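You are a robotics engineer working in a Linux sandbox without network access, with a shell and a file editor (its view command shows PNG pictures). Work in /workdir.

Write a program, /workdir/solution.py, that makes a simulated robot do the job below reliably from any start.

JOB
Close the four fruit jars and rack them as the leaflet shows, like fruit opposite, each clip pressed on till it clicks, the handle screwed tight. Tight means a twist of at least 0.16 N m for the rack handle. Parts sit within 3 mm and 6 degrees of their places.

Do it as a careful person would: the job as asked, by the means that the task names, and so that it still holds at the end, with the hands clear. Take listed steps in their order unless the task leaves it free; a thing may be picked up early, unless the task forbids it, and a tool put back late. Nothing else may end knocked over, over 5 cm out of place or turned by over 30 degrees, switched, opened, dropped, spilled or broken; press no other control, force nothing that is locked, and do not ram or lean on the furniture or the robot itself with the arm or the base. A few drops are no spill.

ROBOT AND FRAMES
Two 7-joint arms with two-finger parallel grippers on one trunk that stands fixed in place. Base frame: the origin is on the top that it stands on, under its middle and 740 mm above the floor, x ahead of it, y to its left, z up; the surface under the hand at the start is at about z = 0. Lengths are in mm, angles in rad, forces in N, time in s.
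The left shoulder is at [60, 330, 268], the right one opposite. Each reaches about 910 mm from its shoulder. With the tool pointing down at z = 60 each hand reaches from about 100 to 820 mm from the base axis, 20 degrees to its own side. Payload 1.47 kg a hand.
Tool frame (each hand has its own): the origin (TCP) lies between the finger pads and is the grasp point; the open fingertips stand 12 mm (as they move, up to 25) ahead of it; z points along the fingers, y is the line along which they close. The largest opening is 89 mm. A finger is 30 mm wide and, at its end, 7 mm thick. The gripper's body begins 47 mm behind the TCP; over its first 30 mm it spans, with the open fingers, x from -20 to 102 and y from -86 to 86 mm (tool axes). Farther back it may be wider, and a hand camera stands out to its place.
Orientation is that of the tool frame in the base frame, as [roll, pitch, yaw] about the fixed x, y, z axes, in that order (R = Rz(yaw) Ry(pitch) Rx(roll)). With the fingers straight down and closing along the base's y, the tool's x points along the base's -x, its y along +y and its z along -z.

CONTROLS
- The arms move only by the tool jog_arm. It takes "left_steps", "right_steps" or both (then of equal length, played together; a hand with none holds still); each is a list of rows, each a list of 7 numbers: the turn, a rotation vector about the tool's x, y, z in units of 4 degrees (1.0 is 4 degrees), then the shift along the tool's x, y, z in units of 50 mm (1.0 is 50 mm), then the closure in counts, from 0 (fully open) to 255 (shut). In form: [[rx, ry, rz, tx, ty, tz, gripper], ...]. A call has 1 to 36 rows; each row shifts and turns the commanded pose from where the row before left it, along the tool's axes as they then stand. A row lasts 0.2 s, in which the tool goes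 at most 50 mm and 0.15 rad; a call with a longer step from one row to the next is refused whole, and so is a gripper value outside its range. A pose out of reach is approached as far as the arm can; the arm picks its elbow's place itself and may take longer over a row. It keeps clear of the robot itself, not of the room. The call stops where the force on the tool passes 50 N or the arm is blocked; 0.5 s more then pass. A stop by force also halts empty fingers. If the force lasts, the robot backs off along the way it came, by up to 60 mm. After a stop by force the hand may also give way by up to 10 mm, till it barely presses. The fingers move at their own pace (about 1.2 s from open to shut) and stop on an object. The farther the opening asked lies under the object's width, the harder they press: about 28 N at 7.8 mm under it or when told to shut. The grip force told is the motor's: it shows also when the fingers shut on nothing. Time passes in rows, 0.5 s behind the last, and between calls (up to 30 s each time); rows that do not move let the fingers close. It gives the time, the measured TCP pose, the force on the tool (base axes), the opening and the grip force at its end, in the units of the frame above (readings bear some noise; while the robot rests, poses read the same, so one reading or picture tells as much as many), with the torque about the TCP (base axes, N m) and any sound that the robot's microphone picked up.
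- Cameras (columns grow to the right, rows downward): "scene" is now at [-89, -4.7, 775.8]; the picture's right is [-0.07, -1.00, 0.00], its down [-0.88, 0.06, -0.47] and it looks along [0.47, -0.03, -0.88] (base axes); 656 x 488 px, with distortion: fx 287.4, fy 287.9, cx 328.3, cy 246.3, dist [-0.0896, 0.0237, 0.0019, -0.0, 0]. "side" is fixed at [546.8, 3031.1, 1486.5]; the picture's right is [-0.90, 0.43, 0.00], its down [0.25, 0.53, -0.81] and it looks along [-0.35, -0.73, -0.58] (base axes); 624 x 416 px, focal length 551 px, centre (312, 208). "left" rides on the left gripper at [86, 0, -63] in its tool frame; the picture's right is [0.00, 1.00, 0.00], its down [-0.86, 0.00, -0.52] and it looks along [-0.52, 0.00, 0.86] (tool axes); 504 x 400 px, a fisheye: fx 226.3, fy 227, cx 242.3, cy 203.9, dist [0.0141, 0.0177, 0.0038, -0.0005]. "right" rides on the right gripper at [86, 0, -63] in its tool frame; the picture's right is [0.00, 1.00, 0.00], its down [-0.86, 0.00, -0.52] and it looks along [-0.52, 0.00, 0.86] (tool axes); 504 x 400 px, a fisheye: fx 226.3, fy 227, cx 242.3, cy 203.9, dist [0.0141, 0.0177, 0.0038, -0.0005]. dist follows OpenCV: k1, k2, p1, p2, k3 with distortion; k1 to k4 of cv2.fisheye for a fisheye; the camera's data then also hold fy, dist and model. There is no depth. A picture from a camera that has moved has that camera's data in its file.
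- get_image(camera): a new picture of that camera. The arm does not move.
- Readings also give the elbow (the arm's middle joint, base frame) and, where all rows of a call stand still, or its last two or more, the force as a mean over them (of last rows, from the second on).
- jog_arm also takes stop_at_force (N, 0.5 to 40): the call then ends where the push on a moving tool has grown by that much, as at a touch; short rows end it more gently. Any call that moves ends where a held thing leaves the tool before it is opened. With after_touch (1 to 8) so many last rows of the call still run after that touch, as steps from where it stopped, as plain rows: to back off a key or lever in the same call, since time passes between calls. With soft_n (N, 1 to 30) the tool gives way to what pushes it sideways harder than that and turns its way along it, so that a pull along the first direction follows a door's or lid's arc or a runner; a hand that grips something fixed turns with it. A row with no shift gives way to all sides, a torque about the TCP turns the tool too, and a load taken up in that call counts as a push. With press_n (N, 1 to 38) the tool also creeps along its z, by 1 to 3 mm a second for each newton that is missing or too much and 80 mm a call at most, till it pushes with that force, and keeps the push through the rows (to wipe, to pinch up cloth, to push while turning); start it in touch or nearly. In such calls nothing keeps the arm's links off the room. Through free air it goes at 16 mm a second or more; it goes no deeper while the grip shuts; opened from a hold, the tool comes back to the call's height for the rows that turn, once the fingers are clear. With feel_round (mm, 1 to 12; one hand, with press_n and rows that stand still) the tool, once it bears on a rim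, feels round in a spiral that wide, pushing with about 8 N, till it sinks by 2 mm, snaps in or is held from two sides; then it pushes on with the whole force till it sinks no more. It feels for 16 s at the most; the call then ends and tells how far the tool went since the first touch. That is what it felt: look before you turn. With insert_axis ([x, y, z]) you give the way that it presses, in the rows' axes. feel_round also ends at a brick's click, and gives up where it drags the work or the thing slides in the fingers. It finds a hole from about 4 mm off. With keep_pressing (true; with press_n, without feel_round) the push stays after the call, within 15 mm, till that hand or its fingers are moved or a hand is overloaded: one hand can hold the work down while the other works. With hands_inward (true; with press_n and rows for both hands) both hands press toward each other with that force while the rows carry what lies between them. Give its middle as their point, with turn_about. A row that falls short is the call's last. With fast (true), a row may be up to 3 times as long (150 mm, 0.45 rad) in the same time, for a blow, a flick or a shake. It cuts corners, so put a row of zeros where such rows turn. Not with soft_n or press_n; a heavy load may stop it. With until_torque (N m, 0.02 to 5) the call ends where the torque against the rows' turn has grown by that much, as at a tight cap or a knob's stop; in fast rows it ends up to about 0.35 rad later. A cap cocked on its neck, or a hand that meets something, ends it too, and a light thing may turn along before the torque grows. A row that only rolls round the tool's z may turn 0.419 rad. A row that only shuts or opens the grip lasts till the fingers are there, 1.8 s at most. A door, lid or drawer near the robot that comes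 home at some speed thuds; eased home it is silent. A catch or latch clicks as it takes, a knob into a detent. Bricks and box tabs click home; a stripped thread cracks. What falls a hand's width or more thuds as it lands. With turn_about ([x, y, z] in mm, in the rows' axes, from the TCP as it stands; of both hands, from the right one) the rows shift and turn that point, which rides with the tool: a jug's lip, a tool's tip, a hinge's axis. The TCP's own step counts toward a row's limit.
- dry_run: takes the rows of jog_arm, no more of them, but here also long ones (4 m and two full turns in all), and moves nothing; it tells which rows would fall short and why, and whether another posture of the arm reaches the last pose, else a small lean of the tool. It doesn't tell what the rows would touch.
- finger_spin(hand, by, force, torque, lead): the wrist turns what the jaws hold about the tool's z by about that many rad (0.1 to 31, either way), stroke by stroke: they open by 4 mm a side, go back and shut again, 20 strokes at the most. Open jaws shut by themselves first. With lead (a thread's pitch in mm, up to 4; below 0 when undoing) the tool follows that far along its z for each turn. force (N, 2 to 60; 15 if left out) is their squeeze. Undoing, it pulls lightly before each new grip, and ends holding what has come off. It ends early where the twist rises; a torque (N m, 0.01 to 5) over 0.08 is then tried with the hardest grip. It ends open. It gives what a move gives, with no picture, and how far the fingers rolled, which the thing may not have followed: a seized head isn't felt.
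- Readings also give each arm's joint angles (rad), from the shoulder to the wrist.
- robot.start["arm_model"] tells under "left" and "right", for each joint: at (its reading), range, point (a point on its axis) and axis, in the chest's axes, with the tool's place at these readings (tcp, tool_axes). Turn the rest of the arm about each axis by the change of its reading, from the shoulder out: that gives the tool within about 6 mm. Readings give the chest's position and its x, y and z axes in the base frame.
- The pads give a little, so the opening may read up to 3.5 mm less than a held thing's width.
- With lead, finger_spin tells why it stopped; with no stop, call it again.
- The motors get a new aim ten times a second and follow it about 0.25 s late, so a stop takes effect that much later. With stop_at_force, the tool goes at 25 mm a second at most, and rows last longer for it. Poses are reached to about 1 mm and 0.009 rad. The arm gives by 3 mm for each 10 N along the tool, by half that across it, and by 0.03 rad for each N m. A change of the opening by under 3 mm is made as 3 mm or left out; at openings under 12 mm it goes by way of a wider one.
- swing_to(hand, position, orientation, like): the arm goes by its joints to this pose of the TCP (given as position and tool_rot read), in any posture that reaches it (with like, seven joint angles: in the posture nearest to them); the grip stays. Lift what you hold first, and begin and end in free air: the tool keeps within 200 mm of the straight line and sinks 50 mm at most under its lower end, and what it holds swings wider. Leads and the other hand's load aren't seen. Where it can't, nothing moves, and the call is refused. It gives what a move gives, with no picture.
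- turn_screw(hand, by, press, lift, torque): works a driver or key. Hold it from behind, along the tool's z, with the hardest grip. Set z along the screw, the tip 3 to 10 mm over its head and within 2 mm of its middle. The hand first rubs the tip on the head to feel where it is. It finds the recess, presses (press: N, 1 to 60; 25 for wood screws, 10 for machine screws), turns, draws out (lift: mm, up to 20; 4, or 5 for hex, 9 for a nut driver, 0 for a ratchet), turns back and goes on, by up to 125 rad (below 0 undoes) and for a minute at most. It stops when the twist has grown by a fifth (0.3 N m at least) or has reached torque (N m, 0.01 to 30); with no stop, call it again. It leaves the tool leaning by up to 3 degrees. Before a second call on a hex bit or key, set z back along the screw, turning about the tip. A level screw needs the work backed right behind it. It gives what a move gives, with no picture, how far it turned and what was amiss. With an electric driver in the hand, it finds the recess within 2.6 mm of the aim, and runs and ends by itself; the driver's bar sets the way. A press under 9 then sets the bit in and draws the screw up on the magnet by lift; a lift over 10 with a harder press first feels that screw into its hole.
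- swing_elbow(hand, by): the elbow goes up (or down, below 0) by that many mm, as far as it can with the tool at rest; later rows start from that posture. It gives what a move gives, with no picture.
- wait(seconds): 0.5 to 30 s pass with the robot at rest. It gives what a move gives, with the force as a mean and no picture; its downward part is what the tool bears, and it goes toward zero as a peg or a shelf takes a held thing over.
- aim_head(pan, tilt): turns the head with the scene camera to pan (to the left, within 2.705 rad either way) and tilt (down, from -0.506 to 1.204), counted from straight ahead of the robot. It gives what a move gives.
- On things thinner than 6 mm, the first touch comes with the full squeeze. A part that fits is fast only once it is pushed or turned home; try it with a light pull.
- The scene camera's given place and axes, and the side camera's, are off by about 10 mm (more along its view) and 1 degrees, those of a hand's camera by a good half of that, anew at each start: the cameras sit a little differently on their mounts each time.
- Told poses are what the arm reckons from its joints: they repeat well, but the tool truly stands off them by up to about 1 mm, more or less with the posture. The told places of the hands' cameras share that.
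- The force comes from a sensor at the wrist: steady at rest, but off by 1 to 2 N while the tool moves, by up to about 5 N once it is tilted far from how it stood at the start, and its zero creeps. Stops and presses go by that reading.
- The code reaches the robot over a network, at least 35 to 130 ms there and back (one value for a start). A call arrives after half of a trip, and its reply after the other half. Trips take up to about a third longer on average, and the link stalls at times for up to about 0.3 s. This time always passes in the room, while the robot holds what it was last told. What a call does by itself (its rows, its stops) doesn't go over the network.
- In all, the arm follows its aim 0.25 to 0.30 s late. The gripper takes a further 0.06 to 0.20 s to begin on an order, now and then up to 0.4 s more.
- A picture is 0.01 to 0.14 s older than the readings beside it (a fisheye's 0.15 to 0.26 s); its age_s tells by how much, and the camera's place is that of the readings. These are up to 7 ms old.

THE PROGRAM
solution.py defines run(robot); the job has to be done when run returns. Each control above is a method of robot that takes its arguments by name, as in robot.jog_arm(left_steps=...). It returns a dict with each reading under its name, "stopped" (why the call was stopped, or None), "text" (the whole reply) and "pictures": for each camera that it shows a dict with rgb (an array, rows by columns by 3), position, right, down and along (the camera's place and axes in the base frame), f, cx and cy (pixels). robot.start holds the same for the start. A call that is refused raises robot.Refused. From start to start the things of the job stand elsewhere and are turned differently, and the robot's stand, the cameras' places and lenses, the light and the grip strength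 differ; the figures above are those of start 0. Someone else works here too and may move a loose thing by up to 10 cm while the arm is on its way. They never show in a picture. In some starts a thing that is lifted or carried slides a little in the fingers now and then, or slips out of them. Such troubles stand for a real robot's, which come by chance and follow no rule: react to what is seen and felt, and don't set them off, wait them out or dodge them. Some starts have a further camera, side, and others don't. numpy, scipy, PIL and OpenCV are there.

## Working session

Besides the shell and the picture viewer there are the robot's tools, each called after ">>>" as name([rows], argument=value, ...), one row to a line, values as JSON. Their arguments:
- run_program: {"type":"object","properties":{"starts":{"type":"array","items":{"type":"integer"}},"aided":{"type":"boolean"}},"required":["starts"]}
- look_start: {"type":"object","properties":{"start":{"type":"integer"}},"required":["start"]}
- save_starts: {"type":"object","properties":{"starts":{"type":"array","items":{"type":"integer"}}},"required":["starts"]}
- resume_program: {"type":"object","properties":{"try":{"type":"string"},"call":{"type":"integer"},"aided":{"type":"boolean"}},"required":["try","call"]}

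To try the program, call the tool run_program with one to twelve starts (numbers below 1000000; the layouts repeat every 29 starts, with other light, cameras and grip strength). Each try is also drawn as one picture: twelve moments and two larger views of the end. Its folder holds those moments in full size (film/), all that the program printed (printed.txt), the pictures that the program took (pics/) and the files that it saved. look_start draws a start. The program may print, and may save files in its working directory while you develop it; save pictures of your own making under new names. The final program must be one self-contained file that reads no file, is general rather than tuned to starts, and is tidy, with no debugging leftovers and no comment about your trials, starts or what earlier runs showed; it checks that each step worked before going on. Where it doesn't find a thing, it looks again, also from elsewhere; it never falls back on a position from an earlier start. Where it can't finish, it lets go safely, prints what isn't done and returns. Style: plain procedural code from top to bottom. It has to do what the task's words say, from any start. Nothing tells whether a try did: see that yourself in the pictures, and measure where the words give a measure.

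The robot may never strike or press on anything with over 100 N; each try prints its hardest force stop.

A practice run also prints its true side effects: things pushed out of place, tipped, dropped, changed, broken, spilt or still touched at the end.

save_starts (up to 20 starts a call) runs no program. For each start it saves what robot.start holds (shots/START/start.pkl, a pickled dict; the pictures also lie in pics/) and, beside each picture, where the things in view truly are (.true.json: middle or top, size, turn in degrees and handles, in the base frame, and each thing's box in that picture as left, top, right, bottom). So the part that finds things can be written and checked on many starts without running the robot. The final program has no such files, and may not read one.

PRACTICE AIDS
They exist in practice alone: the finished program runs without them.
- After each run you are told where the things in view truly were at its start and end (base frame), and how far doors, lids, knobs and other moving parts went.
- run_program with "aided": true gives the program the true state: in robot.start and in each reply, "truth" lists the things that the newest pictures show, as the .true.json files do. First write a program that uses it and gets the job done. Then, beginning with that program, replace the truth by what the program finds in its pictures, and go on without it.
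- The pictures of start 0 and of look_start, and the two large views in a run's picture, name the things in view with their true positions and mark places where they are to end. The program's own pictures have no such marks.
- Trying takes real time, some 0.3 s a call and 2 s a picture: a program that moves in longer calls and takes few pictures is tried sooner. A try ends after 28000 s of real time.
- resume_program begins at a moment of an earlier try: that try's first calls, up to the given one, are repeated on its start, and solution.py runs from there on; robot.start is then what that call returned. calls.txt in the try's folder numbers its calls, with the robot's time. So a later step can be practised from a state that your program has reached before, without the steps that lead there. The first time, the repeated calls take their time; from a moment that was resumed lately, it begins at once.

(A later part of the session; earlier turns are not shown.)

```bash
cd /workdir && cat src/p1_motion.py
```

```text
"""Close four fruit jars and rack them: jars, rings, lids, clips, then the handle.

Lengths are in mm and forces in N. A pose is a pair (position, rotation matrix).
"""
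import cv2
import numpy as np
from scipy import ndimage
from scipy.optimize import least_squares
from scipy.spatial.transform import Rotation

HANDS = ("left", "right")
UP = np.array([0.0, 0.0, 1.0])
DOWN = np.diag([-1.0, 1.0, -1.0])
OPEN = 88.8
CAMERA_AT = np.array([86.0, 0.0, -63.0])
SIGHT_LINE = np.array([-0.342, 0.0, 0.9397])  # from the camera, clear of the fingers
LENS_EDGE = 0.47  # cosine of the widest angle at which a hand's camera is of use
MAST = np.array([(20 - 0.15 * z, 0, z, 55) for z in range(10, 850, 70)], float)
BASES = np.array([(60, y, z, 68) for y in (-330, 330) for z in range(10, 200, 45)], float)
TRUNK = np.r_[MAST, BASES]
WALL_GAP = 18.0  # the wall stands at least this far off the bench's edge
STAND_DEPTH = 195.0  # from the leaflets' feet to the bench's back edge
LEAFLET_LEAN, LEAFLET_TOP = np.radians(20), 325.0
FIXED_POSTS = np.array([(60, 330, 66, 12), (60, 330, 52, 190), (60, -330, 66, 12), (60, -330, 52, 190),
                        (0, 0, 60, 200)], float)
CLUTTER_AREA, CELL = ((-60, 760), (-850, 750)), 6.0
HANDLE_LENGTH = 134.6  # from its foot to the middle of its bar
CLIP_LEG = 28.5  # from its feet to its top plate
HOVER = 85.0  # how far above its work a hand stops to look
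CLEAR_HEIGHT = 104.0  # a load this high up clears all that stands in the rack
WITHDRAW = 40.0  # how far open fingers draw back from a part, along their own line

SOCKETS = np.array([(44, 44, 8), (-44, 44, 8), (-44, -44, 8), (44, -44, 8)], float)
HOLES = np.array([s + (x, y, 0) for s in SOCKETS for x, y in ((0, 0), (14, 0), (0, 14), (-14, 0), (0, -14))])
JARS = ("cherry", "plum")
LAYERS = (JARS * 2, ("ring",) * 4, ("lid",) * 4, ("clip",) * 4)  # what goes onto the four sockets, in this order
SEATS = {"cherry": 8, "plum": 8, "ring": 68.5, "lid": 71, "clip": 58}  # the height of a racked part's underside
RESTS = {**SEATS, "ring": 77, "clip": 59.4, "handle": 21.8}  # where that is when the part first bears on something
LEDGES = {"cherry": 14, "plum": 14, "lid": 6, "handle": 7.2}  # how much higher it rests beside its place
HEIGHTS = {"cherry": 69, "plum": 69, "ring": 3, "lid": 14, "clip": 42}
STUD_TOP = 28.6

state = {}  # the robot, its last reading, and per hand: model, aim, opening, load, camera
world = {}  # what has been seen: walls, obstacles, the rack and the parts


class Trouble(Exception):
    """A step did not work out; the caller may look again and retry."""


class Missing(Exception):
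    """A part is not at its place or not in the fingers; it has to be looked for."""


def miss(kind, place, reason):
    state["missing"] = (kind, place)
    raise Missing(f"the {kind} {reason}")


# ---------------------------------------------------------------- geometry

def turn(axis, degrees):
    return Rotation.from_rotvec(np.asarray(axis, float) * np.radians(degrees)).as_matrix()


def tipped(tilts):
    """Rotations for rows of tilts, in degrees about the x and y axes."""
    return Rotation.from_rotvec(np.c_[tilts, np.zeros(len(tilts))], degrees=True).as_matrix()


def unit(v):
    return v / (np.linalg.norm(v, axis=-1, keepdims=True) + 1e-12)


def heading(degrees):
    return np.array([np.cos(np.radians(degrees)), np.sin(np.radians(degrees)), 0.0])


def bearing(v):
    return float(np.degrees(np.arctan2(v[1], v[0])))


def at_height(p, z):
    return np.array([p[0], p[1], z], float)


def apart(p, q):
    return float(np.hypot(p[0] - q[0], p[1] - q[1]))


def angle_between(r0, r1):
    return float(np.degrees(Rotation.from_matrix(r0.T @ r1).magnitude()))


def tip_reach(width):
    """How far the fingertips stand ahead of the TCP at this opening."""
    return float(np.interp(width, [0, 6, 16, 26, 37, 47, 58, 68, 78, 89],
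                           [23.9, 24.3, 24.8, 24.6, 23.9, 23.0, 21.2, 18.8, 15.8, 11.8]))


# ---------------------------------------------------------------- kinematics

def load_arm(start, hand):
    model = start["arm_model"][hand]
    chest = np.array(start["chest position"])
    axes = unit(np.array(model["axis"]))
    cross = np.array([np.cross(np.eye(3), axis) for axis in axes])
    return {"at": np.array(model["at"]), "range": np.array(model["range"]), "axes": axes,
            "points": np.array(model["point"]) + chest, "cross": cross, "cross2": cross @ cross,
            "tcp": np.array(model["tcp"]) + chest, "side": float(np.sign(axes[0, 2])),
            "tool": Rotation.from_matrix(np.array(model["tool_axes"]).T).as_matrix()}


def forward(hand, q):
    """Tool positions, tool rotations, joint points and joint axes for rows of joint angles."""
    arm = state[hand]["arm"]
    change = (np.atleast_2d(q) - arm["at"])[:, :, None, None]
    n = len(change)
    rot, shift = np.tile(np.eye(3), (n, 1, 1)), np.zeros((n, 3))
    points, axes = np.empty((n, 7, 3)), np.empty((n, 7, 3))
    for j in range(7):
        points[:, j] = rot @ arm["points"][j] + shift
        axes[:, j] = rot @ arm["axes"][j]
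        rot = rot @ (np.eye(3) + np.sin(change[:, j]) * arm["cross"][j]
                     + (1 - np.cos(change[:, j])) * arm["cross2"][j])
        shift = points[:, j] - rot @ arm["points"][j]
    return rot @ arm["tcp"] + shift, rot @ arm["tool"], points, axes


def inverse(hand, p, r, q, steps=25):
    """Joint angles for the poses (p, r) from the guesses q; the third joint keeps its guess."""
    q = np.array(np.atleast_2d(q), float)
    for _ in range(steps):
        now_p, now_r, points, axes = forward(hand, q)
        twist = Rotation.from_matrix(r @ now_r.transpose(0, 2, 1)).as_rotvec()
        error = np.concatenate([(p - now_p) / 300, twist], 1)
        jac = np.concatenate([np.cross(axes, now_p[:, None] - points) / 300, axes], 2)
        jac[:, 2] = 0
        gram = jac.transpose(0, 2, 1) @ jac + 3e-4 * np.eye(6)
        step = (jac @ np.linalg.solve(gram, error[..., None]))[..., 0]
        q += step * np.minimum(1, 0.5 / (np.abs(step).max(1, keepdims=True) + 1e-9))
    q[:, ::2] = (q[:, ::2] + np.pi) % (2 * np.pi) - np.pi
    return q, (np.abs(error).max(1) < 2e-3) & (limit_margin(hand, q) > 0.1)


def limit_margin(hand, q):
    limits = state[hand]["arm"]["range"]
    return np.minimum(q - limits[:, 0], limits[:, 1] - q).min(-1)


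def postures(hand, p, r):
    """Elbow-up postures for the poses (p, r): their joint angles and the pose each belongs to."""
    arm = state[hand]["arm"]
    wrist = p - 250 * r[:, :, 2] - arm["points"][0]
    facing = arm["side"] * np.arctan2(wrist[:, 1], wrist[:, 0])
    styles = [(0.0, 0.0)] + [(s * swivel, s * roll) for s in (1, -1)
                             for swivel, roll in ((0, 1.6), (0.5, 0), (1.0, 0), (0.8, -2.8), (1.3, -2.6))]
    guesses = np.array([[a - 0.8 * swivel, -0.2, swivel, 2.0, roll, 1.0 if abs(roll) < 2 else -0.8, 0.0]
                        for a in facing for swivel, roll in styles])
    index = np.repeat(np.arange(len(p)), len(styles))
    _, now_r, _, axes = forward(hand, guesses)
    twist = Rotation.from_matrix(r[index] @ now_r.transpose(0, 2, 1)).as_rotvec()
    guesses[:, 6] = (twist * axes[:, 6]).sum(1)
    q, good = inverse(hand, p[index], r[index], guesses)
    good &= (q[:, 3] > 0.55) & (np.abs(q[:, 0]) < 2.5)
    return q[good], index[good]


def awkwardness(hand, q):
    """A cost that is small for plain postures away from the joints' ends and full stretch."""
    return (0.5 * np.abs(q[:, 2]) + 0.3 * np.abs(q[:, 4]) + 4 * np.maximum(0, 0.45 - limit_margin(hand, q))
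            + 2 * np.maximum(0, 1.0 - q[:, 3]) + np.maximum(0, 0.3 - q[:, 5]))


# ---------------------------------------------------------------- clearance

def hand_balls(width):
    """The gripper and its camera as balls (x, y, z, radius) in the tool frame."""
    tip, y = tip_reach(width), width / 2
    balls = [(0, 0, -150, 42), (0, 0, -112, 40), (86, 0, -72, 22), (48, 0, -92, 16), (0, 0, -67, 21),
             (-45, 0, -112, 18)]
    for s in (-1, 1):
        balls += [(x, s * (y + 3.5), tip - back, 4) for x in (-11, 0, 11) for back in (4, 13)]
        balls += [(x, s * (y + 6), tip - 28, 7) for x in (-8, 8)]
        balls += [(0, s * (y + 10), tip - 46, 15), (0, s * (44 + y / 2), -62, 20), (0, s * 30, -80, 26)]
    return np.array(balls, float)


def place_balls(balls, p, r):
    centres = p[:, None] + np.einsum("nij,kj->nki", r, balls[:, :3])
    return centres, balls[:, 3]


def arm_balls(hand, q):
    """The arm's links as balls, from the shoulder to the wrist, and the tool poses."""
    p, r, points, axes = forward(hand, q)
    side = state[hand]["arm"]["side"]
    shoulder, elbow, wrist, flange = points[:, 1], points[:, 3], points[:, 5], points[:, 6]
    upper, fore, z = axes[:, 2] * side, axes[:, 4] * side, r[:, :, 2]
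    a2, a4, a6 = axes[:, 1] * side, axes[:, 3] * side, axes[:, 5] * side
    root = wrist - 342.5 * fore
    balls = [(shoulder, 56), (shoulder + 85 * a2, 56), (shoulder + 85 * a2 + 80 * upper, 56),
             (shoulder + 25 * a2 + 135 * upper, 56), (shoulder + 190 * upper, 50),
             (shoulder + 250 * upper, 54), (elbow, 56), (elbow - 85 * a4, 56),
             (root + 70 * fore - 75 * a4, 56), (root + 120 * fore - 10 * a4, 54), (root + 180 * fore, 46),
             (root + 235 * fore, 44), (root + 285 * fore - 60 * a6, 34), (wrist - 60 * a6, 42), (wrist, 48),
             (flange - 125 * z, 40), (flange - 90 * z, 47), (flange - 45 * z, 44)]
    return np.stack([c for c, _ in balls], 1), np.array([size for _, size in balls], float), p, r


def gap_to_room(centres, radii, skip=()):
    """Per row, the least gap from the balls to the walls, the leaflets, the clutter and the parts."""
    parts = [part for part in world["parts"] if not any(part is skipped for skipped in skip)]
    cells = (centres - (CLUTTER_AREA[0][0], CLUTTER_AREA[1][0], 0)) / CELL
    gap = ndimage.map_coordinates(world["clutter"], cells.transpose(2, 0, 1), order=1, mode="nearest")
    for planes in world["solids"] + [planes for part in parts for planes in solids_of(part)]:
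        gap = np.minimum(gap, (centres @ planes[:, :3].T - planes[:, 3]).max(-1))
    for posts in [FIXED_POSTS[:2], FIXED_POSTS[2:4], FIXED_POSTS[4:]] + [np.array(posts_of(part)) for part in parts]:
        extent = np.ptp(posts[:, :2], axis=0).max() + posts[:, 2].max()
        near = ((np.abs(centres[..., :2] - posts[0, :2]).max(-1) < extent + radii + 40)
                & (centres[..., 2] < posts[:, 3].max() + radii + 40))
        points = centres[near][:, None]
        side = np.hypot(points[..., 0] - posts[:, 0], points[..., 1] - posts[:, 1]) - posts[:, 2]
        above = points[..., 2] - posts[:, 3]
        outside = np.hypot(np.maximum(side, 0), np.maximum(above, 0))
        gap[near] = np.minimum(gap[near], (outside + np.minimum(np.maximum(side, above), 0)).min(1))
    return np.minimum((gap - radii).min(1), 40)


def gap_between(centres, radii, others, other_radii):
    distance = np.linalg.norm(centres[:, :, None] - others[..., None, :, :], axis=-1)
    return (distance - radii[:, None] - other_radii).min((1, 2))


def bench_gap(p, r, width):
    """How high the gripper, bar its fingers, stays above the bench."""
    centres, radii = place_balls(hand_balls(width), p, r)
    return (centres[:, :, 2] - radii)[:, radii > 10].min(1)


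def hand_gap(p, r, width, skip=()):
    return np.minimum(gap_to_room(*place_balls(hand_balls(width), p, r), skip), bench_gap(p, r, width))


def arm_gap(hand, q):
    """The gap of the arm's links to the room, and of arm and gripper to the rest of the robot."""
    centres, radii, p, r = arm_balls(hand, q)
    gap = np.minimum(gap_to_room(centres[:, 2:], radii[2:]), (centres[:, 4:, 2] - radii[4:]).min(1)) - 8
    balls = hand_balls(OPEN)
    grip, grip_radii = place_balls(balls[balls[:, 3] > 10], p, r)
    whole, whole_radii = np.concatenate([centres[:, 2:], grip], 1), np.r_[radii[2:], grip_radii]
    gap = np.minimum(gap, gap_between(whole[:, 10:], whole_radii[10:], centres[:, :5], radii[:5]) - 25)
    gap = np.minimum(gap, gap_between(whole[:, 8:], whole_radii[8:], BASES[:, :3], BASES[:, 3]) - 12)
    gap = np.minimum(gap, gap_between(grip, grip_radii, centres[:, 5:12], radii[5:12]))
    for refused in state[hand]["refused"]:
        gap = np.minimum(gap, 200 * np.abs((q - refused) * (1, 1, 1, 1, 0.6, 0.6, 0.4)).max(1) - 30)
    links, link_radii, other_p, other_r = arm_balls(other(hand), state[other(hand)]["rest"])
    fingers, finger_radii = place_balls(balls[balls[:, 3] > 10], other_p, other_r)
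    rest = np.concatenate([links[0], fingers[0], MAST[2:, :3]])
    return np.minimum(gap, gap_between(whole, whole_radii, rest, np.r_[link_radii, finger_radii, MAST[2:, 3] - 30]) - 28)


def travel_gaps(hand, q):
    """Per posture, the gaps of gripper and load to the room and the bench, the arm's gap, and one for tipping."""
    p, r, _, _ = forward(hand, q)
    load = state[hand]["load"]
    balls = hand_balls(reading(hand, "grip_width"))
    balls = np.concatenate([balls[balls[:, 3] > 5], [[0, 0, 12, 16]]] + ([load["balls"]] if load else []))
    centres, radii = place_balls(balls, p, r)
    upright = r[:, 2] @ load["rot"][:, 2] if load and load["level"] else np.ones(len(q))
    return np.c_[gap_to_room(centres, radii), (centres[:, :, 2] - radii).min(1) - 50, arm_gap(hand, q),
                 (upright - np.cos(np.radians(11))) * 3000]


# ---------------------------------------------------------------- moving

def command(name, **arguments):
    try:
        reply = getattr(state["robot"], name)(**arguments)
    except state["robot"].Refused as refusal:
        raise Trouble(f"{name} was refused: {refusal}") from None
    if "left_position" in reply:
        state["reading"] = reply
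    if reply.get("heard"):
        state["heard"] = True
    if "left the tool" in (reply.get("stopped") or "") and state[state["working"]]["load"]:
        lose_load(state["working"])
    return reply


def lose_load(hand):
    load, (p, r) = state[hand]["load"], pose(hand)
    state[hand]["load"] = None
    miss(load["kind"], p + r @ load["at"], "has slipped out of the fingers")


def reading(hand, name):
    return state["reading"][f"{hand}_{name}"]


def joints(hand):
    return np.array(reading(hand, "joint angles"))


def pose(hand):
    return np.array(reading(hand, "position")), Rotation.from_euler("xyz", reading(hand, "tool_rot")).as_matrix()


def counts(width):
    return float(np.clip(255 * (1 - width / OPEN), 0, 255))


def grip(hand, width):
    """Drive the fingers to this opening (0: the hardest grip) and return the opening they reach."""
    state[hand]["opening"] = width
    reply = command("jog_arm", **{f"{hand}_steps": [[0, 0, 0, 0, 0, 0, counts(width)]]})
    if reply["stopped"]:
        state[hand]["aim"] = pose(hand)
    return reading(hand, "grip_width")


def rows_to(hand, p, r, step):
    """The rows that take the tool from where it is aimed to the pose (p, r) on a straight line."""
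    p0, r0 = state[hand]["aim"]
    twist = Rotation.from_matrix(r0.T @ r).as_rotvec()
    n = int(np.clip(np.ceil(max(np.linalg.norm(p - p0) / step, np.linalg.norm(twist) / 0.1)), 1, 36))
    return [[*(np.degrees(twist / n) / 4).tolist(),
             *((p - p0) @ r0 @ Rotation.from_rotvec(twist * i / n).as_matrix() / n / 50).tolist(),
             counts(state[hand]["opening"])] for i in range(n)]


def glide(hand, p, r=None, step=25.0, **options):
    """Move the tool on a straight line; returns the reply, whose "stopped" tells of a touch."""
    r = state[hand]["aim"][1] if r is None else r
    reply = command("jog_arm", **{f"{hand}_steps": rows_to(hand, p, r, step)}, **options)
    short = "out of reach" in reply["text"]
    state[hand]["aim"] = pose(hand) if reply["stopped"] or short else (np.array(p, float), r)
    if short and np.linalg.norm(pose(hand)[0] - p) > 3 and not reply["stopped"]:
        raise Trouble("the arm falls short")
    return reply


def check_reach(hand, p, r):
    if "fall short" in command("dry_run", **{f"{hand}_steps": rows_to(hand, p, r, 10.0)})["text"]:
        raise Trouble("the arm would fall short")


def settle(hand, p, r, point=0 * UP):
    """Go with care to a nearby pose, exact at a point of the tool; tells whether the way there was free."""
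    if glide(hand, p, r, step=8.0, stop_at_force=8)["stopped"]:
        return False
    for _ in range(2):
        error = p - pose(hand)[0] + (r - pose(hand)[1]) @ point
        if np.linalg.norm(error) > 0.4:
            glide(hand, state[hand]["aim"][0] + error)
    return True


def shift(hand, way, **options):
    return glide(hand, state[hand]["aim"][0] + way, **options)


def feel(hand, way, force):
    """Move slowly, stopping at a touch of about that force; tells whether there was one."""
    return bool(shift(hand, way, step=2.0, stop_at_force=force)["stopped"])


def line_of(q0, q1):
    return np.linspace(q0, q1, int(np.abs(q1 - q0).max() / 0.07) + 3)


def free_legs(hand, legs, floors, wanted):
    """Which straight legs in joint space keep the wanted distance; near tight ends less is asked."""
    if not legs:
        return np.zeros(0, bool)
    lines = [line_of(a, b) for a, b in legs]
    q = np.concatenate(lines)
    for end, gaps in floors:
        wanted = np.minimum(wanted, gaps - 2 + 25 * np.abs(q - end)[:, :6].max(1, keepdims=True))
    bad = (travel_gaps(hand, q) < wanted).any(1)
    return np.array([not part.any() for part in np.split(bad, np.cumsum([len(line) for line in lines])[:-1])])


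def waypoints(hand, starts, ends, spread, random):
    """Postures scattered about and above the lines from some of the starts to some of the ends."""
    first, last = (random.choice(postures, 60) for postures in (starts, ends))
    share = random.uniform(0, 1, (60, 7))
    share[:30] = share[:30, :1].round()
    via = first + share * (last - first)
    p, r, _, _ = forward(hand, via)
    p += random.normal(0, 150 * spread, p.shape) + UP * random.uniform(np.where(p[:, 2:] > 400, -150, 20), 200)
    load = state[hand]["load"]
    if load and load["level"]:
        r = np.array([turn(UP, bearing(x)) @ load["rot"].T for x in r @ load["rot"][:, 0]])
    via[:, 2] += random.normal(0, spread, 60)
    via, good = inverse(hand, p, r, via, 15)
    return via[good & (via[:, 1] > -1.1)]


def find_route(hand, goal):
    """Postures that lead to the goal: straight, else along two trees of paths grown from either end."""
    start, random = joints(hand), np.random.default_rng(0)
    floors = list(zip((start, goal), travel_gaps(hand, np.array([start, goal]))))
    if free_legs(hand, [(start, goal)], floors, 22.0)[0]:
        return [goal]
    trees = [[[start]], [[goal]]]
    tips = lambda paths: np.array([path[-1] for path in paths])
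    for spread, wanted in ((0.15, 22), (0.4, 22), (0.8, 22), (0.4, 15), (0.6, 15), (0.3, 9), (0.6, 9), (0.8, 9)):
        via = waypoints(hand, *map(tips, trees), spread, random)
        via = via[travel_gaps(hand, via).min(1) > wanted] if len(via) else via
        for paths in trees:
            grown = [paths[k] + [v] for v in via for k in np.argsort(np.abs(tips(paths) - v).sum(1))[:2]]
            free = free_legs(hand, [path[-2:] for path in grown], floors, wanted)
            paths += list({path[-1].tobytes(): path for path, ok in zip(grown, free) if ok}.values())
        routes = sorted(((a, b) for a in trees[0] for b in trees[1]), key=lambda pair: (
            2 * np.abs(pair[0][-1] - pair[1][-1]).sum() + np.abs(np.diff(pair[0] + pair[1][::-1], axis=0)).sum()))[:60]
        for (a, b), free in zip(routes, free_legs(hand, [(a[-1], b[-1]) for a, b in routes], floors, wanted)):
            if free:
                return (a + b[::-1][np.array_equal(a[-1], b[-1]):])[1:]
    raise Trouble("no clear way for the arm")


def travel(hand, goal, p, r):
    """Swing the arm through free air into the posture goal, which holds the tool at (p, r)."""
    stops = [joints(hand)]
    for q in find_route(hand, goal):
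        line = line_of(stops[-1], q)
        places, turns, points, _ = forward(hand, line)
        paces = [np.linalg.norm(np.diff(track, axis=0), axis=1).sum() / most for track, most in (
            (places, 190), (points[:, 5], 150), (turns[:, :, 2], 0.55), (line[:, :6], 0.9), (line[:, 6:], 1.6))]
        stops += list(np.linspace(stops[-1], q, int(max(paces)) + 2)[1:])
    places, turns, _, _ = forward(hand, np.array(stops))
    places[-1], turns[-1] = p, r
    for q, place, rot in list(zip(stops, places, turns))[1:]:
        try:
            reply = command("swing_to", hand=hand, position=place.tolist(), like=q.tolist(),
                            orientation=Rotation.from_matrix(rot).as_euler("xyz").tolist())
        except Trouble:
            state[hand]["refused"] = state[hand]["refused"][-7:] + [q]
            raise
        state[hand]["aim"] = pose(hand) if reply["stopped"] else (place, rot)
        if reply["stopped"]:
            raise Trouble(reply["stopped"])


def rank_poses(hand, options, skip=(), extra=0, most=40):
    """Sort out the options that the arm can take up; the best come first.

    An option holds the working pose "p", "r", the way "back" from it to where the hand hovers,
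    the fingers' "opening" and a "cost". Those returned also hold the hovering posture "q", and
    a cost raised by tight gaps and awkward postures.
    """
    if not options:
        return []
    p, r, back, opening = (np.array([o[key] for o in options]) for key in ("p", "r", "back", "opening"))
    away, gap = -WITHDRAW * r[:, :, 2], np.zeros(len(options))
    for width in set(opening):
        same = opening == width
        gap[same] = np.min([hand_gap((p + way)[same], r[same], width, skip)
                            for way in (0 * back, 0.15 * back, 0.5 * back, back, away)], 0)
    cost = np.array([o["cost"] for o in options]) + 12 / (np.maximum(gap, 0) + 2)
    order = [i for i in np.argsort(cost) if gap[i] >= world["margin"] + extra]
    ranked = []
    for first in range(0, min(len(order), 6 * most), most):
        chosen = np.array(order[first:first + most])
        low, index = postures(hand, p[chosen], r[chosen])
        if not len(low):
            continue
        index = chosen[index]
        high, good = inverse(hand, p[index] + back[index], r[index], low, 12)
        drawn, clear = inverse(hand, p[index] + away[index], r[index], low, 8)
        room = np.min([arm_gap(hand, q) for q in (low, high, drawn)], 0)
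        total = (cost[index] + np.maximum(awkwardness(hand, low), awkwardness(hand, high))
                 + 10 / (np.maximum(room, 0) + 5) + 0.06 * np.abs(high - joints(hand)).sum(1))
        good &= clear & (room > 0) & (np.abs(high - low).max(1) < 1.0)
        ranked += [{**options[index[k]], "q": high[k], "cost": total[k], "number": index[k], "skip": skip}
                   for k in np.flatnonzero(good)]
        if len({o["number"] for o in ranked}) >= 6:
            break
    return sorted(ranked, key=lambda o: o["cost"])


def hover_at(hand, ranked, what):
    """Travel to the hovering pose of the first option that works, and return that option."""
    reason = "out of reach"
    for option in ranked[:6]:
        try:
            travel(hand, option["q"], option["p"] + option["back"], option["r"])
            return option
        except Trouble as trouble:
            reason = str(trouble)
    raise Trouble(f"can't get to {what}: {reason}")
```

```bash
cd /workdir && cat src/p2_camera.py src/p3_room.py; cat t67.py; cat sm.sh; cat dev.py
```

```text
# ---------------------------------------------------------------- cameras

def camera_pose(view, offset=None):
    """Where the camera of a view truly was, given how it sits on its mount."""
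    offset = state[view["hand"]]["mount"] if offset is None else offset
    return view["place"] + view["axes"] @ offset[:3], view["axes"] @ Rotation.from_rotvec(offset[3:]).as_matrix()


def project(view, points, offset=None):
    """The pixels at which a fisheye view shows these points."""
    eye, axes = camera_pose(view, offset)
    local = (points - eye) @ axes
    across = np.hypot(local[..., 0], local[..., 1]) + 1e-9
    angle = np.arctan2(across, local[..., 2])
    radius = angle * np.polyval([*view["dist"][::-1], 1], np.minimum(angle, 1.4) ** 2)
    return local[..., :2] * (radius / across)[..., None] * view["focal"] + view["centre"]


def pixel_rays(view):
    """For each pixel of a view, the direction it looks in, in the camera's axes."""
    rows, columns = view["rgb"].shape[:2]
    flat = (np.dstack(np.meshgrid(np.arange(columns), np.arange(rows))) - view["centre"]) / view["focal"]
    radius = np.linalg.norm(flat, axis=-1) + 1e-9
    angle = radius
    for _ in range(6):
        angle = radius / np.polyval([*view["dist"][::-1], 1], angle ** 2)
    return np.dstack([flat * (np.sin(angle) / radius)[..., None], np.cos(angle)]).astype(np.float32)


def covered(view, centres, radii):
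    """The pixels of a view that these balls cover."""
    eye, axes = camera_pose(view)
    local = (centres - eye) @ axes
    distance = np.linalg.norm(local, axis=1)
    outside = distance > radii + 5
    limit = np.sqrt(1 - (radii[outside] / distance[outside]) ** 2).astype(np.float32)
    rays = state[view["hand"]]["rays"][::2, ::2]
    mask = (rays @ unit(local[outside]).T.astype(np.float32) > limit).any(-1)
    return cv2.resize(mask.astype(np.uint8), view["rgb"].shape[1::-1], interpolation=cv2.INTER_NEAREST) > 0


def without(view, balls):
    """A copy of a view in which these balls (x, y, z, radius) are blanked out."""
    colour = view["colour"].copy()
    colour[covered(view, balls[:, :3], balls[:, 3])] = np.nan
    return {**view, "colour": colour}


def make_view(hand, picture):
    """A hand camera's picture as brightness and two hues, blank where the robot itself is in it."""
    axes = Rotation.from_matrix(np.array([picture[key] for key in ("right", "down", "along")]).T).as_matrix()
    p, r = pose(hand)
    view = {"hand": hand, "rgb": picture["rgb"], "place": p + r @ CAMERA_AT, "axes": axes, "pose": (p, r),
            "focal": np.array([picture["f"], picture["fy"]]), "centre": np.array([picture["cx"], picture["cy"]]),
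            "dist": np.array(picture["dist"])}
    if "rays" not in state[hand]:
        state[hand]["rays"] = pixel_rays(view)
    red, green, blue = np.log(picture["rgb"].astype(np.float32) + 6).transpose(2, 0, 1)
    view["colour"] = np.dstack([(red + green + blue) / 3, red - green, green - blue])
    hidden = covered(view, *arms_cover(hand)) | (state[hand]["rays"][..., 2] < LENS_EDGE)
    view["colour"][hidden] = np.nan
    if "wood" not in state[hand]:
        state[hand]["wood"] = wood_colour(view)
    view["colour"] -= state[hand]["wood"]
    hidden |= covered(view, TRUNK[:, :3], TRUNK[:, 3]) & ~near_blue(view)
    view["colour"][hidden] = np.nan
    fringe = cv2.dilate(hidden.astype(np.uint8), np.ones((25, 25))) > 0
    black = cv2.morphologyEx((view["colour"][..., 0] < -1.0).astype(np.uint8), cv2.MORPH_OPEN, np.ones((3, 3)))
    black &= (np.abs(cv2.blur(red - blue, (5, 5))) < 0.3) & fringe
    if not state[hand]["mount"].any():
        view["colour"][cv2.dilate(black, np.ones((5, 5))) > 0] = np.nan
    return view


def near_blue(view):
    """The pixels about what may be the handle's bar, which has to show in front of anything."""
    return cv2.dilate((bar_blue(view) > 0.4).astype(np.uint8), np.ones((13, 13))) > 0


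def arms_cover(looking):
    """Both arms as balls that cover them in the looking hand's view."""
    parts = []
    for hand in HANDS:
        links, radii, p, r = arm_balls(hand, joints(hand))
        balls = hand_balls(reading(hand, "grip_width"))
        if hand == looking:
            p, r = (part[None] for part in pose(hand))
            balls = finger_cover(reading(hand, "grip_width"))
        else:
            balls[:, 3] += 12
        parts += [np.c_[links[0], radii + 6][:12 if hand == looking else None],
                  np.c_[place_balls(balls, p, r)[0][0], balls[:, 3]]]
    balls = np.concatenate(parts)
    return balls[:, :3], balls[:, 3]


def finger_cover(width):
    """Balls in the tool frame that hide the hand's own fingers and body from its camera."""
    tip, y = tip_reach(width), width / 2
    balls = [(0, side, -70, 36) for side in (-40, -20, 0, 20, 40)]
    for s in (-1, 1):
        balls += [(x, s * (y + 4 + back / 12), tip - back, 5.5 + back / 12)
                  for x in (-12, -6, 0, 6, 12) for back in range(3, 40, 5)]
        balls += [(x, s * (y + 12), tip - 48, 15) for x in (-8, 8)]
        balls += [(x, s * (y * (1 - k / 6) + 12 + 14 * k), tip - 48 - 9 * k, 15) for x in (-8, 8) for k in (1, 2, 3)]
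    return np.array(balls, float)


def wood_colour(view):
    """The commonest colour of the bench in front of the robot, which other colours are told against."""
    colours = sample(view, bench_grid((50, 550), (-480, 400), 5)).reshape(-1, 3)
    colours = colours[np.isfinite(colours[:, 0])]
    middle = np.median(colours[colours[:, 2] > np.median(colours[:, 2]) - 0.05], 0)
    for _ in range(5):
        middle = np.median(colours[np.abs(colours - middle)[:, 1:].max(1) < 0.1], 0)
    return middle


def take_view(hand):
    return make_view(hand, command("get_image", camera=hand)["pictures"][hand])


def sample(view, points, image=None):
    """What a view (or an image made from it) shows at these points; NaN where it shows nothing."""
    image = view["colour"] if image is None else image
    pixels = project(view, points).reshape(-1, 2).astype(np.float32)
    padded = np.resize(pixels, (len(pixels) // 1000 + 1, 1000, 2))
    values = cv2.remap(image, padded, None, cv2.INTER_LINEAR, borderValue=(np.nan,) * 4)
    return values.reshape(-1, *image.shape[2:])[:len(pixels)].reshape(points.shape[:-1] + image.shape[2:])


def bench_grid(xs, ys, step, z=0.0):
    x, y = np.meshgrid(np.arange(*xs, step), np.arange(*ys, step), indexing="ij")
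    return np.dstack([x, y, np.full(x.shape, float(z))])


def ramp(values, zero, one):
    return np.clip((values - zero) / (one - zero), 0, 1)


def mean_seen(values, axis=-1, least=0.4):
    """The mean of what is not NaN; it fades where less than that share was seen."""
    seen = np.isfinite(values)
    return np.where(seen, values, 0).sum(axis) / np.maximum(seen.sum(axis), least * values.shape[axis])


def best_fit(score, start, reach, step, rounds=3):
    """The parameters near start that score highest, and their score: a wide grid, then finer ones."""
    best, reach, step = np.array(start, float), np.array(reach, float), np.array(step, float)
    for _ in range(rounds + 1):
        ranges = [np.arange(-(a // b), a // b + 1) * b for a, b in zip(reach, step)]
        tries = best + np.stack(np.meshgrid(*ranges, indexing="ij"), -1).reshape(-1, len(best))
        scores = np.concatenate([score(part) for part in np.array_split(tries, len(tries) // 1500 + 1)])
        best = tries[scores.argmax()]
        reach, step = np.where(reach > 0, step * 0.81, 0), step * 0.4
    return best, float(scores.max())


def laid_out(points, poses):
    """A thing's points (x, y, z) for each of the poses (x, y, yaw in degrees and, if given, a lift)."""
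    cos, sin = (f(np.radians(poses[:, 2:3])) for f in (np.cos, np.sin))
    x = poses[:, :1] + cos * points[:, 0] - sin * points[:, 1]
    y = poses[:, 1:2] + sin * points[:, 0] + cos * points[:, 1]
    return np.stack([x, y, points[:, 2] + poses[:, 3:].sum(1, keepdims=True)], -1)


def circle(radius, z, count=48):
    angles = np.arange(count) * 2 * np.pi / count
    return np.c_[radius * np.cos(angles), radius * np.sin(angles), np.full(count, float(z))]


# ---------------------------------------------------------------- the room

def find_edge(views, outward, offsets, stretch):
    """The straight line where the wood ends, going outward: its normal, its offset and its clearness."""
    offsets, found = np.arange(*offsets, 3.0), []
    for angle in np.arange(-6, 6.1, 1.0):
        normal = heading(outward + angle)
        points = offsets[:, None, None] * normal + np.arange(*stretch, 8.0)[:, None] * np.cross(UP, normal)
        steps = []
        for view in views:
            colour = sample(view, points)
            wood = colour[..., 2] + 0.2 * np.minimum(colour[..., 0], 0.1)
            steps.append(np.clip(wood[:-4] - wood[4:], -0.1, 0.2) * (colour[:-4, :, 2] > -0.15))
        steps = np.concatenate(steps, 1)
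        score = ndimage.gaussian_filter1d(np.nansum(steps, 1) / (np.isfinite(steps).sum(1) + 25), 1)
        found.append((normal, offsets[score.argmax() + 2], score.max()))
    return max(found, key=lambda edge: edge[2])


def find_leaflets(views, normal, foot, start):
    """The stretches along the line of their feet, from start on, that the leaflets take up."""
    along = np.arange(start, 1000, 5.0)
    points = (foot + np.arange(6, 16, 3))[:, None, None] * normal + along[:, None] * np.cross(UP, normal)
    _, red, yellow = np.concatenate([sample(view, points) for view in views]).transpose(2, 0, 1)
    paper = np.where(np.isnan(yellow), np.nan, yellow < np.minimum(red + 0.06, -0.17))
    paper = np.where(np.isfinite(paper).any(0), mean_seen(paper, 0, 1e-3), 1)
    labels, count = ndimage.label(ndimage.binary_closing(paper > 0.5, np.ones(8)))
    spans = [along[labels == k + 1] for k in range(count)]
    return [(span[0] - 3, span[-1] + 3) for span in spans if len(span) > 36]


def map_room(views):
    """Put the walls and the leaflets, which lean back on their stands, into the world."""
    side, edge, clear = find_edge(views, -90, (400, 950), (0, 700))
    if clear < 0.04:
        side, edge = heading(-90), 60 - min(pose("right")[0][1], -400)
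    ahead, foot, clear = find_edge(views, 0, (420, 680), (-edge + 200, 500))
    world["solids"] = [np.array([[*-side, -edge - WALL_GAP]]), np.array([[*-ahead, -foot - STAND_DEPTH]])]
    world["bench"] = {"side": side, "edge": edge, "ahead": ahead, "foot": foot, "leaflets": []}
    left = np.cross(UP, ahead)
    face = UP * np.sin(LEAFLET_LEAN) - ahead * np.cos(LEAFLET_LEAN)
    for low, high in find_leaflets(views, ahead, foot, -edge) if clear > 0.04 else []:
        world["bench"]["leaflets"].append((low, high))
        world["solids"].append(np.array([[*face, face @ ahead * (foot - 2)], [*left, high], [*-left, -low],
                                         [*UP, LEAFLET_TOP]]))


def on_bench(points, margin=0.0):
    """Whether these points lie over the open part of the bench, by that margin."""
    bench = world["bench"]
    depth, along = points @ bench["ahead"], points @ np.cross(UP, bench["ahead"])
    inside = (points @ bench["side"] < bench["edge"] - margin) & (depth < bench["foot"] + STAND_DEPTH - margin)
    inside &= points[..., 0] > -60 + margin
    for low, high in bench["leaflets"]:
        inside &= (depth < bench["foot"] - margin) | (along < low - margin) | (along > high + margin)
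    return inside


def blank_leaflets(view):
    """Blank out the leaflets in a view, for their drawings look like the parts; the handle may lean on one."""
    eye, axes = camera_pose(view)
    rays = state[view["hand"]]["rays"][::2, ::2] @ axes.T.astype(np.float32)
    back = world["solids"][1] * -1
    for planes in world["solids"][2:]:
        planes = np.concatenate([planes, back, [(*-UP, 0)]])
        speed = rays @ planes[:, :3].T
        when = (planes[:, 3] - planes[:, :3] @ eye) / (speed + 1e-9)
        inside = np.where(speed < 0, when, 0).max(-1) < np.where(speed > 0, when, 1e9).min(-1)
        inside = np.kron(inside, np.ones((2, 2), bool))[:view["rgb"].shape[0], :view["rgb"].shape[1]]
        view["colour"][inside & ~near_blue(view)] = np.nan
    return view


def mosaic(views, image_of, grid):
    """The mean of a feature over the views, at the points of a grid."""
    return mean_seen(np.array([sample(view, grid, image_of(view)) for view in views]), 0, 1e-3)


def peaks(score, grid, least, spacing):
    """The grid points at which the score peaks, with their scores, highest first."""
    size = int(spacing / (grid[1, 0, 0] - grid[0, 0, 0])) * 2 + 1
    found = np.argwhere((score == ndimage.maximum_filter(score, size)) & (score > least))
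    return sorted(((grid[i, j], float(score[i, j])) for i, j in found), key=lambda peak: -peak[1])


def disc_mean(image, step, inner, outer):
    """For each cell of an image, the mean over a ring with these radii about it."""
    reach = np.arange(-(outer // step), outer // step + 1) * step
    radius = np.hypot(*np.meshgrid(reach, reach))
    kernel = ((radius >= inner) & (radius <= outer)).astype(np.float32)
    return cv2.filter2D(image.astype(np.float32), -1, kernel / kernel.sum(), borderType=cv2.BORDER_CONSTANT)


# ---------------------------------------------------------------- the rack

def greyness(view):
    red, yellow = view["colour"][..., 1], view["colour"][..., 2]
    return np.minimum(ramp(yellow, -0.05, -0.25), np.minimum(ramp(red, 0.05, -0.05), ramp(red, -0.36, -0.28)))


def hole_darkness(view):
    light = view["colour"][..., 0]
    filled = np.nan_to_num(light, nan=-3)
    around = cv2.morphologyEx(cv2.GaussianBlur(filled, (0, 0), 1), cv2.MORPH_CLOSE, np.ones((15, 15)))
    return 1 - np.exp(np.minimum(light - around, 0))


def spot_rack(views):
    """Where the rack's grey plate roughly is, or None."""
    grid = bench_grid((0, 750), (-850, 650), 5, 6)
    grey = mosaic(views, greyness, grid) * on_bench(grid)
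    found = peaks(disc_mean(grey, 5, 0, 95) - disc_mean(grey, 5, 105, 125), grid, 0.3, 100)
    return found[0][0] if found else None


def hole_score(view, holes):
    """A function that tells how well these holes in the rack's sockets fit a view for rows of (x, y, yaw)."""
    dark = hole_darkness(view)
    rims = np.concatenate([holes + step for step in circle(6.5, 0, 4) @ turn(UP, 45)])
    return lambda poses: (mean_seen(sample(view, laid_out(holes, poses), dark))
                          - mean_seen(sample(view, laid_out(rims, poses), dark)))


def fit_holes(view, start, spread):
    """The empty rack's pose (x, y, yaw, lift) as one view has it, and how well it fits."""
    return best_fit(hole_score(view, HOLES), (*start, 0), (30, 30, spread, 21), (3, 3, 3, 7), 2)


def sockets():
    rack = world["rack"]
    return rack["at"] + SOCKETS @ turn(UP, rack["yaw"]).T


def hole_pixels(view, rack):
    """Which of the rack's holes a view shows clearly, and at which pixels."""
    dark, numbers, pixels = hole_darkness(view), [], []
    patch = bench_grid((-6, 6.1), (-6, 6.1), 0.5)
    patch = patch[np.linalg.norm(patch, axis=-1) <= 6]
    for number, hole in enumerate(laid_out(HOLES, rack[None])[0]):
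        for _ in range(3):
            values = sample(view, hole + patch, dark)
            weights = np.clip(values / (values.max() + 1e-6) - 0.35, 0, 0.35)
            if not (values.max() > 0.25 and 0.12 < (weights > 0.15).mean() < 0.55):
                break
            step = weights @ patch / weights.sum()
            hole = hole + step
        else:
            if np.linalg.norm(step) < 0.25:
                numbers.append(number)
                pixels.append(project(view, hole))
    return numbers, np.array(pixels).reshape(-1, 2)


def fit_mount(views, rack):
    """From several views of the empty rack: how the camera sits, the rack's pose, and the misfit."""
    hand, seen = views[0]["hand"], []
    for view in views:
        rough, score = fit_holes(view, rack, 9)
        if score > 0.1:
            seen.append((view, *hole_pixels(view, rough)))
    seen = [(view, numbers, pixels) for view, numbers, pixels in seen if len(numbers) >= 6]
    if len(seen) < 3:
        raise Trouble("the rack's holes don't show")

    def misfit(x):
        holes = laid_out(HOLES, x[None, 6:])[0]
        errors = [(project(view, holes[numbers], x[:6]) - pixels).ravel() for view, numbers, pixels in seen]
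        return np.concatenate(errors + [x[:6] / [20, 20, 20, 0.03, 0.03, 0.03]])

    result = least_squares(misfit, np.r_[state[hand]["mount"], rack], loss="cauchy", f_scale=0.5, x_scale="jac")
    return result.x[:6], result.x[6:], float(np.median(np.abs(result.fun)))
exec(open('dev.py').read())
import re
for d in sys.argv[2:]:
    tr=open(f'runs/{d}/trace.txt').read()
    for m in re.finditer(r"^(\d+) v(\d+) INJECT \('(\w+)', (\d+)\) \[(.*)\]",tr,re.M):
        if m[3]!=sys.argv[1]: continue
        n0=int(m[2]); V=load_run(d,True,lambda n,e:n0<=n<n0+3 and 'search_near' in e['tag'])
        if not V: continue
        at_view(V[-1]); V=[blank_leaflets(v) for v in V]; at=np.array(eval(m[5])); t=time.time()
        if m[3]=='clip':
            out=[]
            for s,st in zip(sockets(),world['rack']['stacks']):
                f=max((fit_clip(V,(*s[:2],y),True,15,RESTS['clip']) for y in(0,60,120)),key=lambda c:c['score'])
                out.append(f"{len(st)}:{f['score']:.2f}"+(f" {brief((f['at']-at)[:2])} {f['yaw']-world['rack']['yaw']:.0f}" if apart(s,at)<20 else ''))
            print(d,len(V),out,f'{time.time()-t:.0f}s')
        else:
            print(d,m[1],[brief(with_tilt(V,p)) for p in find_rounds(V,m[3]) if apart(p['at'],at)<250 and all(apart(p['at'],k['at'])>30 for k in parts_of(m[3]))])
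#!/bin/sh
# summary of a batch: sh sm.sh 036
for d in runs/$1_*; do echo "## ${d#runs/} $(grep -E '^== ' $d/trace.txt | tail -1 | cut -d' ' -f3)s $(grep '^real' $d/trace.txt) $(grep -h 'Not done' $d/printed.txt | head -1)"; grep -E 'RETRY|INJECT|^   !|Error' $d/trace.txt | grep -v ' snap' | sed 's/traced\///; s/; the commanded.*//' | cut -c1-${2:-130} | awk '{k=$0; sub(/^[0-9]+/,"",k); if(k!=p) print; p=k}' | head -${3:-8}; done
# offline harness: exec(open('dev.py').read())
import glob,pickle,json,time,os,sys
for _f in sorted(glob.glob('/workdir/src/p*.py')): exec(compile(open(_f).read(),_f,'exec'))
def begin_off(st):
    state.clear(); world.clear(); state.update(robot=None,reading=st)
    for h in HANDS:
        state[h]=dict(arm=load_arm(st,h),load=None,opening=88.8,mount=np.zeros(6),refused=[],parked=True,rest=joints(h)); state[h]['aim']=pose(h)
def truth(s):
    T={}
    for f in glob.glob(f'/workdir/shots/{s%29}/pics/*.true.json'):
        for t in json.load(open(f))['things']: T[(t['name'],tuple(t['centre']))]=t
    return list(T.values())
def start_of(s): return pickle.load(open(f'/workdir/shots/{s}/start.pkl','rb'))
def grid(ims,cols,out='/workdir/v/a.png'):
    ims=[np.dstack([i]*3) if i.ndim==2 else i for i in ims]
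    h=max(i.shape[0] for i in ims)+2; w=max(i.shape[1] for i in ims)+2
    M=np.zeros((-(-len(ims)//cols)*h,cols*w,3),np.uint8)
    for k,i in enumerate(ims): M[k//cols*h:k//cols*h+i.shape[0],k%cols*w:k%cols*w+i.shape[1]]=i
    cv2.imwrite(out,M)
def u8(a,lo=0,hi=1): return np.nan_to_num(np.clip((a-lo)/(hi-lo),0,1)*255).astype(np.uint8)
def label(im,t):
    im=np.ascontiguousarray(im); cv2.putText(im,str(t),(3,13),0,0.45,(0,0,0),3); cv2.putText(im,str(t),(3,13),0,0.45,(0,255,255),1); return im
def top(a): return np.ascontiguousarray(a[::-1,::-1])
def load_log(d): return pickle.load(open(f'/workdir/runs/{d}/log.pkl','rb'))
def load_run(d,final=True,only=None):
    L=load_log(d); st=L['start']
    if 'arm_model' not in st: st={**st,'arm_model':start_of(0)['arm_model']}
    begin_off(st); V=[]
    for h in HANDS:
        if 'arms' in L: state[h]['arm']=L['arms'][h]
        if L.get('wood',{}).get(h) is not None: state[h]['wood']=L['wood'][h]
    for n,e in enumerate(L['log']):
        if only and not only(n,e): continue
        state['reading']=e['reading']
        for h in HANDS: state[h]['mount']=L['mounts'][h] if final else e['mount']
        v=make_view(e['hand'],e['picture']); v.update(n=n,**{k:e.get(k) for k in('tag','reading','truth','load','parts','call')}); V.append(v)
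    world.update(L['world']); world.setdefault('margin',1.0); return V
def at_view(v):
    state['reading']=v['reading']; state[v['hand']]['load']=v['load']; state['working']=v['hand']
    if v['parts']:
        import copy; world['parts']=copy.deepcopy(v['parts']); world['rack']=world['parts'][0]
NAMES={'cherry':'cherry jar','plum':'yellow plum jar','lid':'glass lid','ring':'rubber ring','clip':'spring clip','rack':'preserving rack'}
def nearest(T,kind,p): 
    return min((t for t in T if t['name']==NAMES[kind]),key=lambda t:np.linalg.norm(np.array(t['centre'])-p))
def tool_of(rd,h): return np.array(rd[h+'_position']),Rotation.from_euler('xyz',rd[h+'_tool_rot']).as_matrix()
def rgbf(v):
    im=v['rgb'][:,:,::-1].astype(np.float32); im[np.isnan(v['colour'][...,0])]=np.nan; return im
def over(v,curves,cen,half=50,sc=4,gain=1.3,img=None):
    u=np.round(project(v,np.array(cen,float))).astype(int); x0,y0=u-half
    M=np.float32([[sc,0,-x0*sc+sc/2-.5],[0,sc,-y0*sc+sc/2-.5]])
    src=v['rgb'][:,:,::-1].copy() if img is None else np.dstack([img]*3)
    im=cv2.warpAffine(src,M,(int(2*half*sc),int(2*half*sc)),flags=cv2.INTER_CUBIC)
    im=np.clip(im*float(gain),0,255).astype(np.uint8)
    cols=[(0,255,255),(255,255,0),(255,0,255),(0,255,0),(0,0,255),(255,100,0)]
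    for k,C in enumerate(curves):
        for q in project(v,np.array(C,float)).reshape(-1,2)@M[:,:2].T+M[:,2]: cv2.circle(im,tuple(np.round(q*4).astype(int)),4,cols[k%6],-1,cv2.LINE_AA,2)
    return im
def brief(x):
    if isinstance(x,dict): return '{'+' '.join(f"{brief(v)}" if k in('kind','at') else f"{k}={brief(v)}" for k,v in x.items() if k not in('balls','rot','r','q','back'))+'}'
    if isinstance(x,(bool,np.bool_,str)) or x is None: return str(x)
    if isinstance(x,(float,np.floating)): return f'{x:.2f}' if abs(x)<2 else f'{x:.1f}'
    if isinstance(x,(list,tuple,np.ndarray)): return '['+' '.join(brief(v) for v in x)+']'
    return str(x)
def load_ck(d,k):
    L=load_log(d); c=pickle.loads(L['ck'][k]); state.clear(); world.clear(); state.update(c['state']); world.update(c['world'])
    state['reading']=[x['reading'] for x in L['calls'] if x['reading'].get('time')==c['time'] and 'left_position' in x['reading']][-1]; clear_clutter([]); [(state[h].setdefault('refused',[]),state[h].setdefault('parked',h!=state['working'])) for h in HANDS]; world.setdefault('doubtful',set()); world.setdefault('sought',None); world.setdefault('emptied',False); world.setdefault('margin',1.0); return L
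```

```bash
cd /workdir && grep -h "search_near" runs/038_*/trace.txt | cut -c1-260 | head -30; sed -n 1,40p t66.py
```

```text
359 v48 search_near ([426.2 -274.1 159.3] [{ring [362.7 -477.7 14.8] tilt: [0.0 0.0] s0.63} {ring [360.6 -567.6 14.8] tilt: [0.0 0.0] s0.63} {ring [270.8 -565.1 14.5] tilt: [0.0 0.0] s0.58} {ring [504.8 -352.6 9.9] tilt: [-19.4 -11.2] s0.68}]) [2.8s]
301 v42 search_near ([315.5 -228.1 119.7] [{cherry [309.2 -148.7 0.0] yaw: 101.6 False s0.68}]) [2.4s]
301 v40 search_near ([152.0 -209.1 65.6] [{cherry [153.1 -212.8 0.0] tilt: [0.0 0.0] s0.79}]) [1.7s]
814 v77 search_near ([463.7 -452.6 283.7] [{clip [174.6 -277.8 0.0] yaw: 357.96 False s0.33} {clip [532.9 -540.8 0.0] yaw: 248.95 False s0.59} {clip [411.9 -417.3 0.0] yaw: 273.67 False s0.6}]) [6.6s]
1168 v91 search_near ([169.7 -370.9 9.0] [{handle [169.9 -370.8 12.8] yaw: -174.42 np.False_ s0.74}]) [1.7s]
1209 v95 search_near ([169.9 -370.8 12.8] [{handle [169.7 -371.0 13.4] yaw: -174.29 np.False_ s0.71}]) [1.7s]
1254 v99 search_near ([169.7 -371.0 13.4] [{handle [159.6 -371.4 13.6] yaw: -174.33 np.False_ s0.75}]) [1.7s]
908 v73 search_near ([298.4 -426.2 0.0] [{clip [419.9 -452.2 0.0] yaw: 233.71 False s0.47} {clip [298.5 -428.1 0.0] yaw: 31.2 False s0.53}]) [6.5s]
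143 v22 search_near ([633.0 -358.0 10.0] []) [1.9s]
167 v24 search_near ([633.0 -361.0 25.0] []) [2.4s]
1232 v94 search_near ([642.0 -358.0 10.0] []) [1.1s]
1248 v96 search_near ([639.0 -364.0 25.0] []) [1.3s]
1348 v112 search_near ([636.0 -358.0 10.0] []) [1.4s]
1371 v114 search_near ([633.0 -361.0 25.0] [{handle [636.8 -358.6 10.6] yaw: 161.49 np.False_ s0.69}]) [2.0s]
1035 v83 search_near ([429.4 -520.6 9.0] [{handle [428.0 -520.3 9.0] yaw: 73.02 np.False_ s0.74}]) [1.0s]
1251 v89 search_near ([339.9 -39.9 134.6] [{handle [340.6 91.5 12.2] yaw: 179.27 np.False_ s0.59}]) [1.1s]
1294 v93 search_near ([339.6 -21.5 49.6] [{handle [341.3 98.0 12.3] yaw: -178.05 np.False_ s0.63}]) [1.0s]
219 v33 search_near ([192.9 346.8 0.0] [{cherry [293.1 104.6 0.0] tilt: [0.0 0.0] s0.58} {cherry [273.3 345.0 0.0] tilt: [0.0 0.0] s0.55}]) [1.8s]
496 v58 search_near ([238.6 -343.7 90.0] [{ring [241.7 -339.1 16.0] tilt: [0.0 0.0] s0.66}]) [3.4s]
997 v84 search_near ([364.1 123.1 73.4] [{clip [363.0 -492.4 0.0] yaw: 289.2 False s0.51} {clip [352.7 108.7 0.0] yaw: 340.49 False s0.52}]) [5.4s]
361 v45 search_near ([239.4 -207.0 56.0] [{plum [238.3 -218.3 0.0] tilt: [0.0 0.0] s0.69}]) [1.2s]
889 v82 search_near ([484.6 -607.8 0.0] [{clip [589.1 -619.9 0.0] yaw: 333.53 False s0.56} {clip [484.1 -608.5 0.0] yaw: 91.61 False s0.58}]) [6.4s]
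exec(open('dev.py').read())
import re
for d in sys.argv[2:]:
    L=load_log(d); tr=open(f'runs/{d}/trace.txt').read()
    for m in re.finditer(r"^(\d+) v(\d+) INJECT \('(\w+)', (\d+)\) \[(.*)\]",tr,re.M):
        if m[3] not in sys.argv[1]: continue
        at=np.array(eval(m[5])); v=int(m[2]); names=[NAMES[k] for k in (JARS if m[3]=='jar' else [m[3]])]
        before=[t['centre'] for t in L['log'][v-1]['truth'] if t['name'] in names]
        T=[t for t in L['log'][min(v+1,len(L['log'])-1)]['truth'] if t['name'] in names and all(np.linalg.norm(np.array(t['centre'])-b)>4 for b in before)]
        nxt=[l.split(' ',1)[1][6:36] for l in tr[m.end():].split('INJECT')[0].splitlines() if ' RETRY ' in l][1:3]
        print(d[9:],m[1],'v',v,m[3],m[4],[(brief(np.array(t['centre'])-at*(1,1,0)),t.get('tilt')) for t in T],nxt)
```

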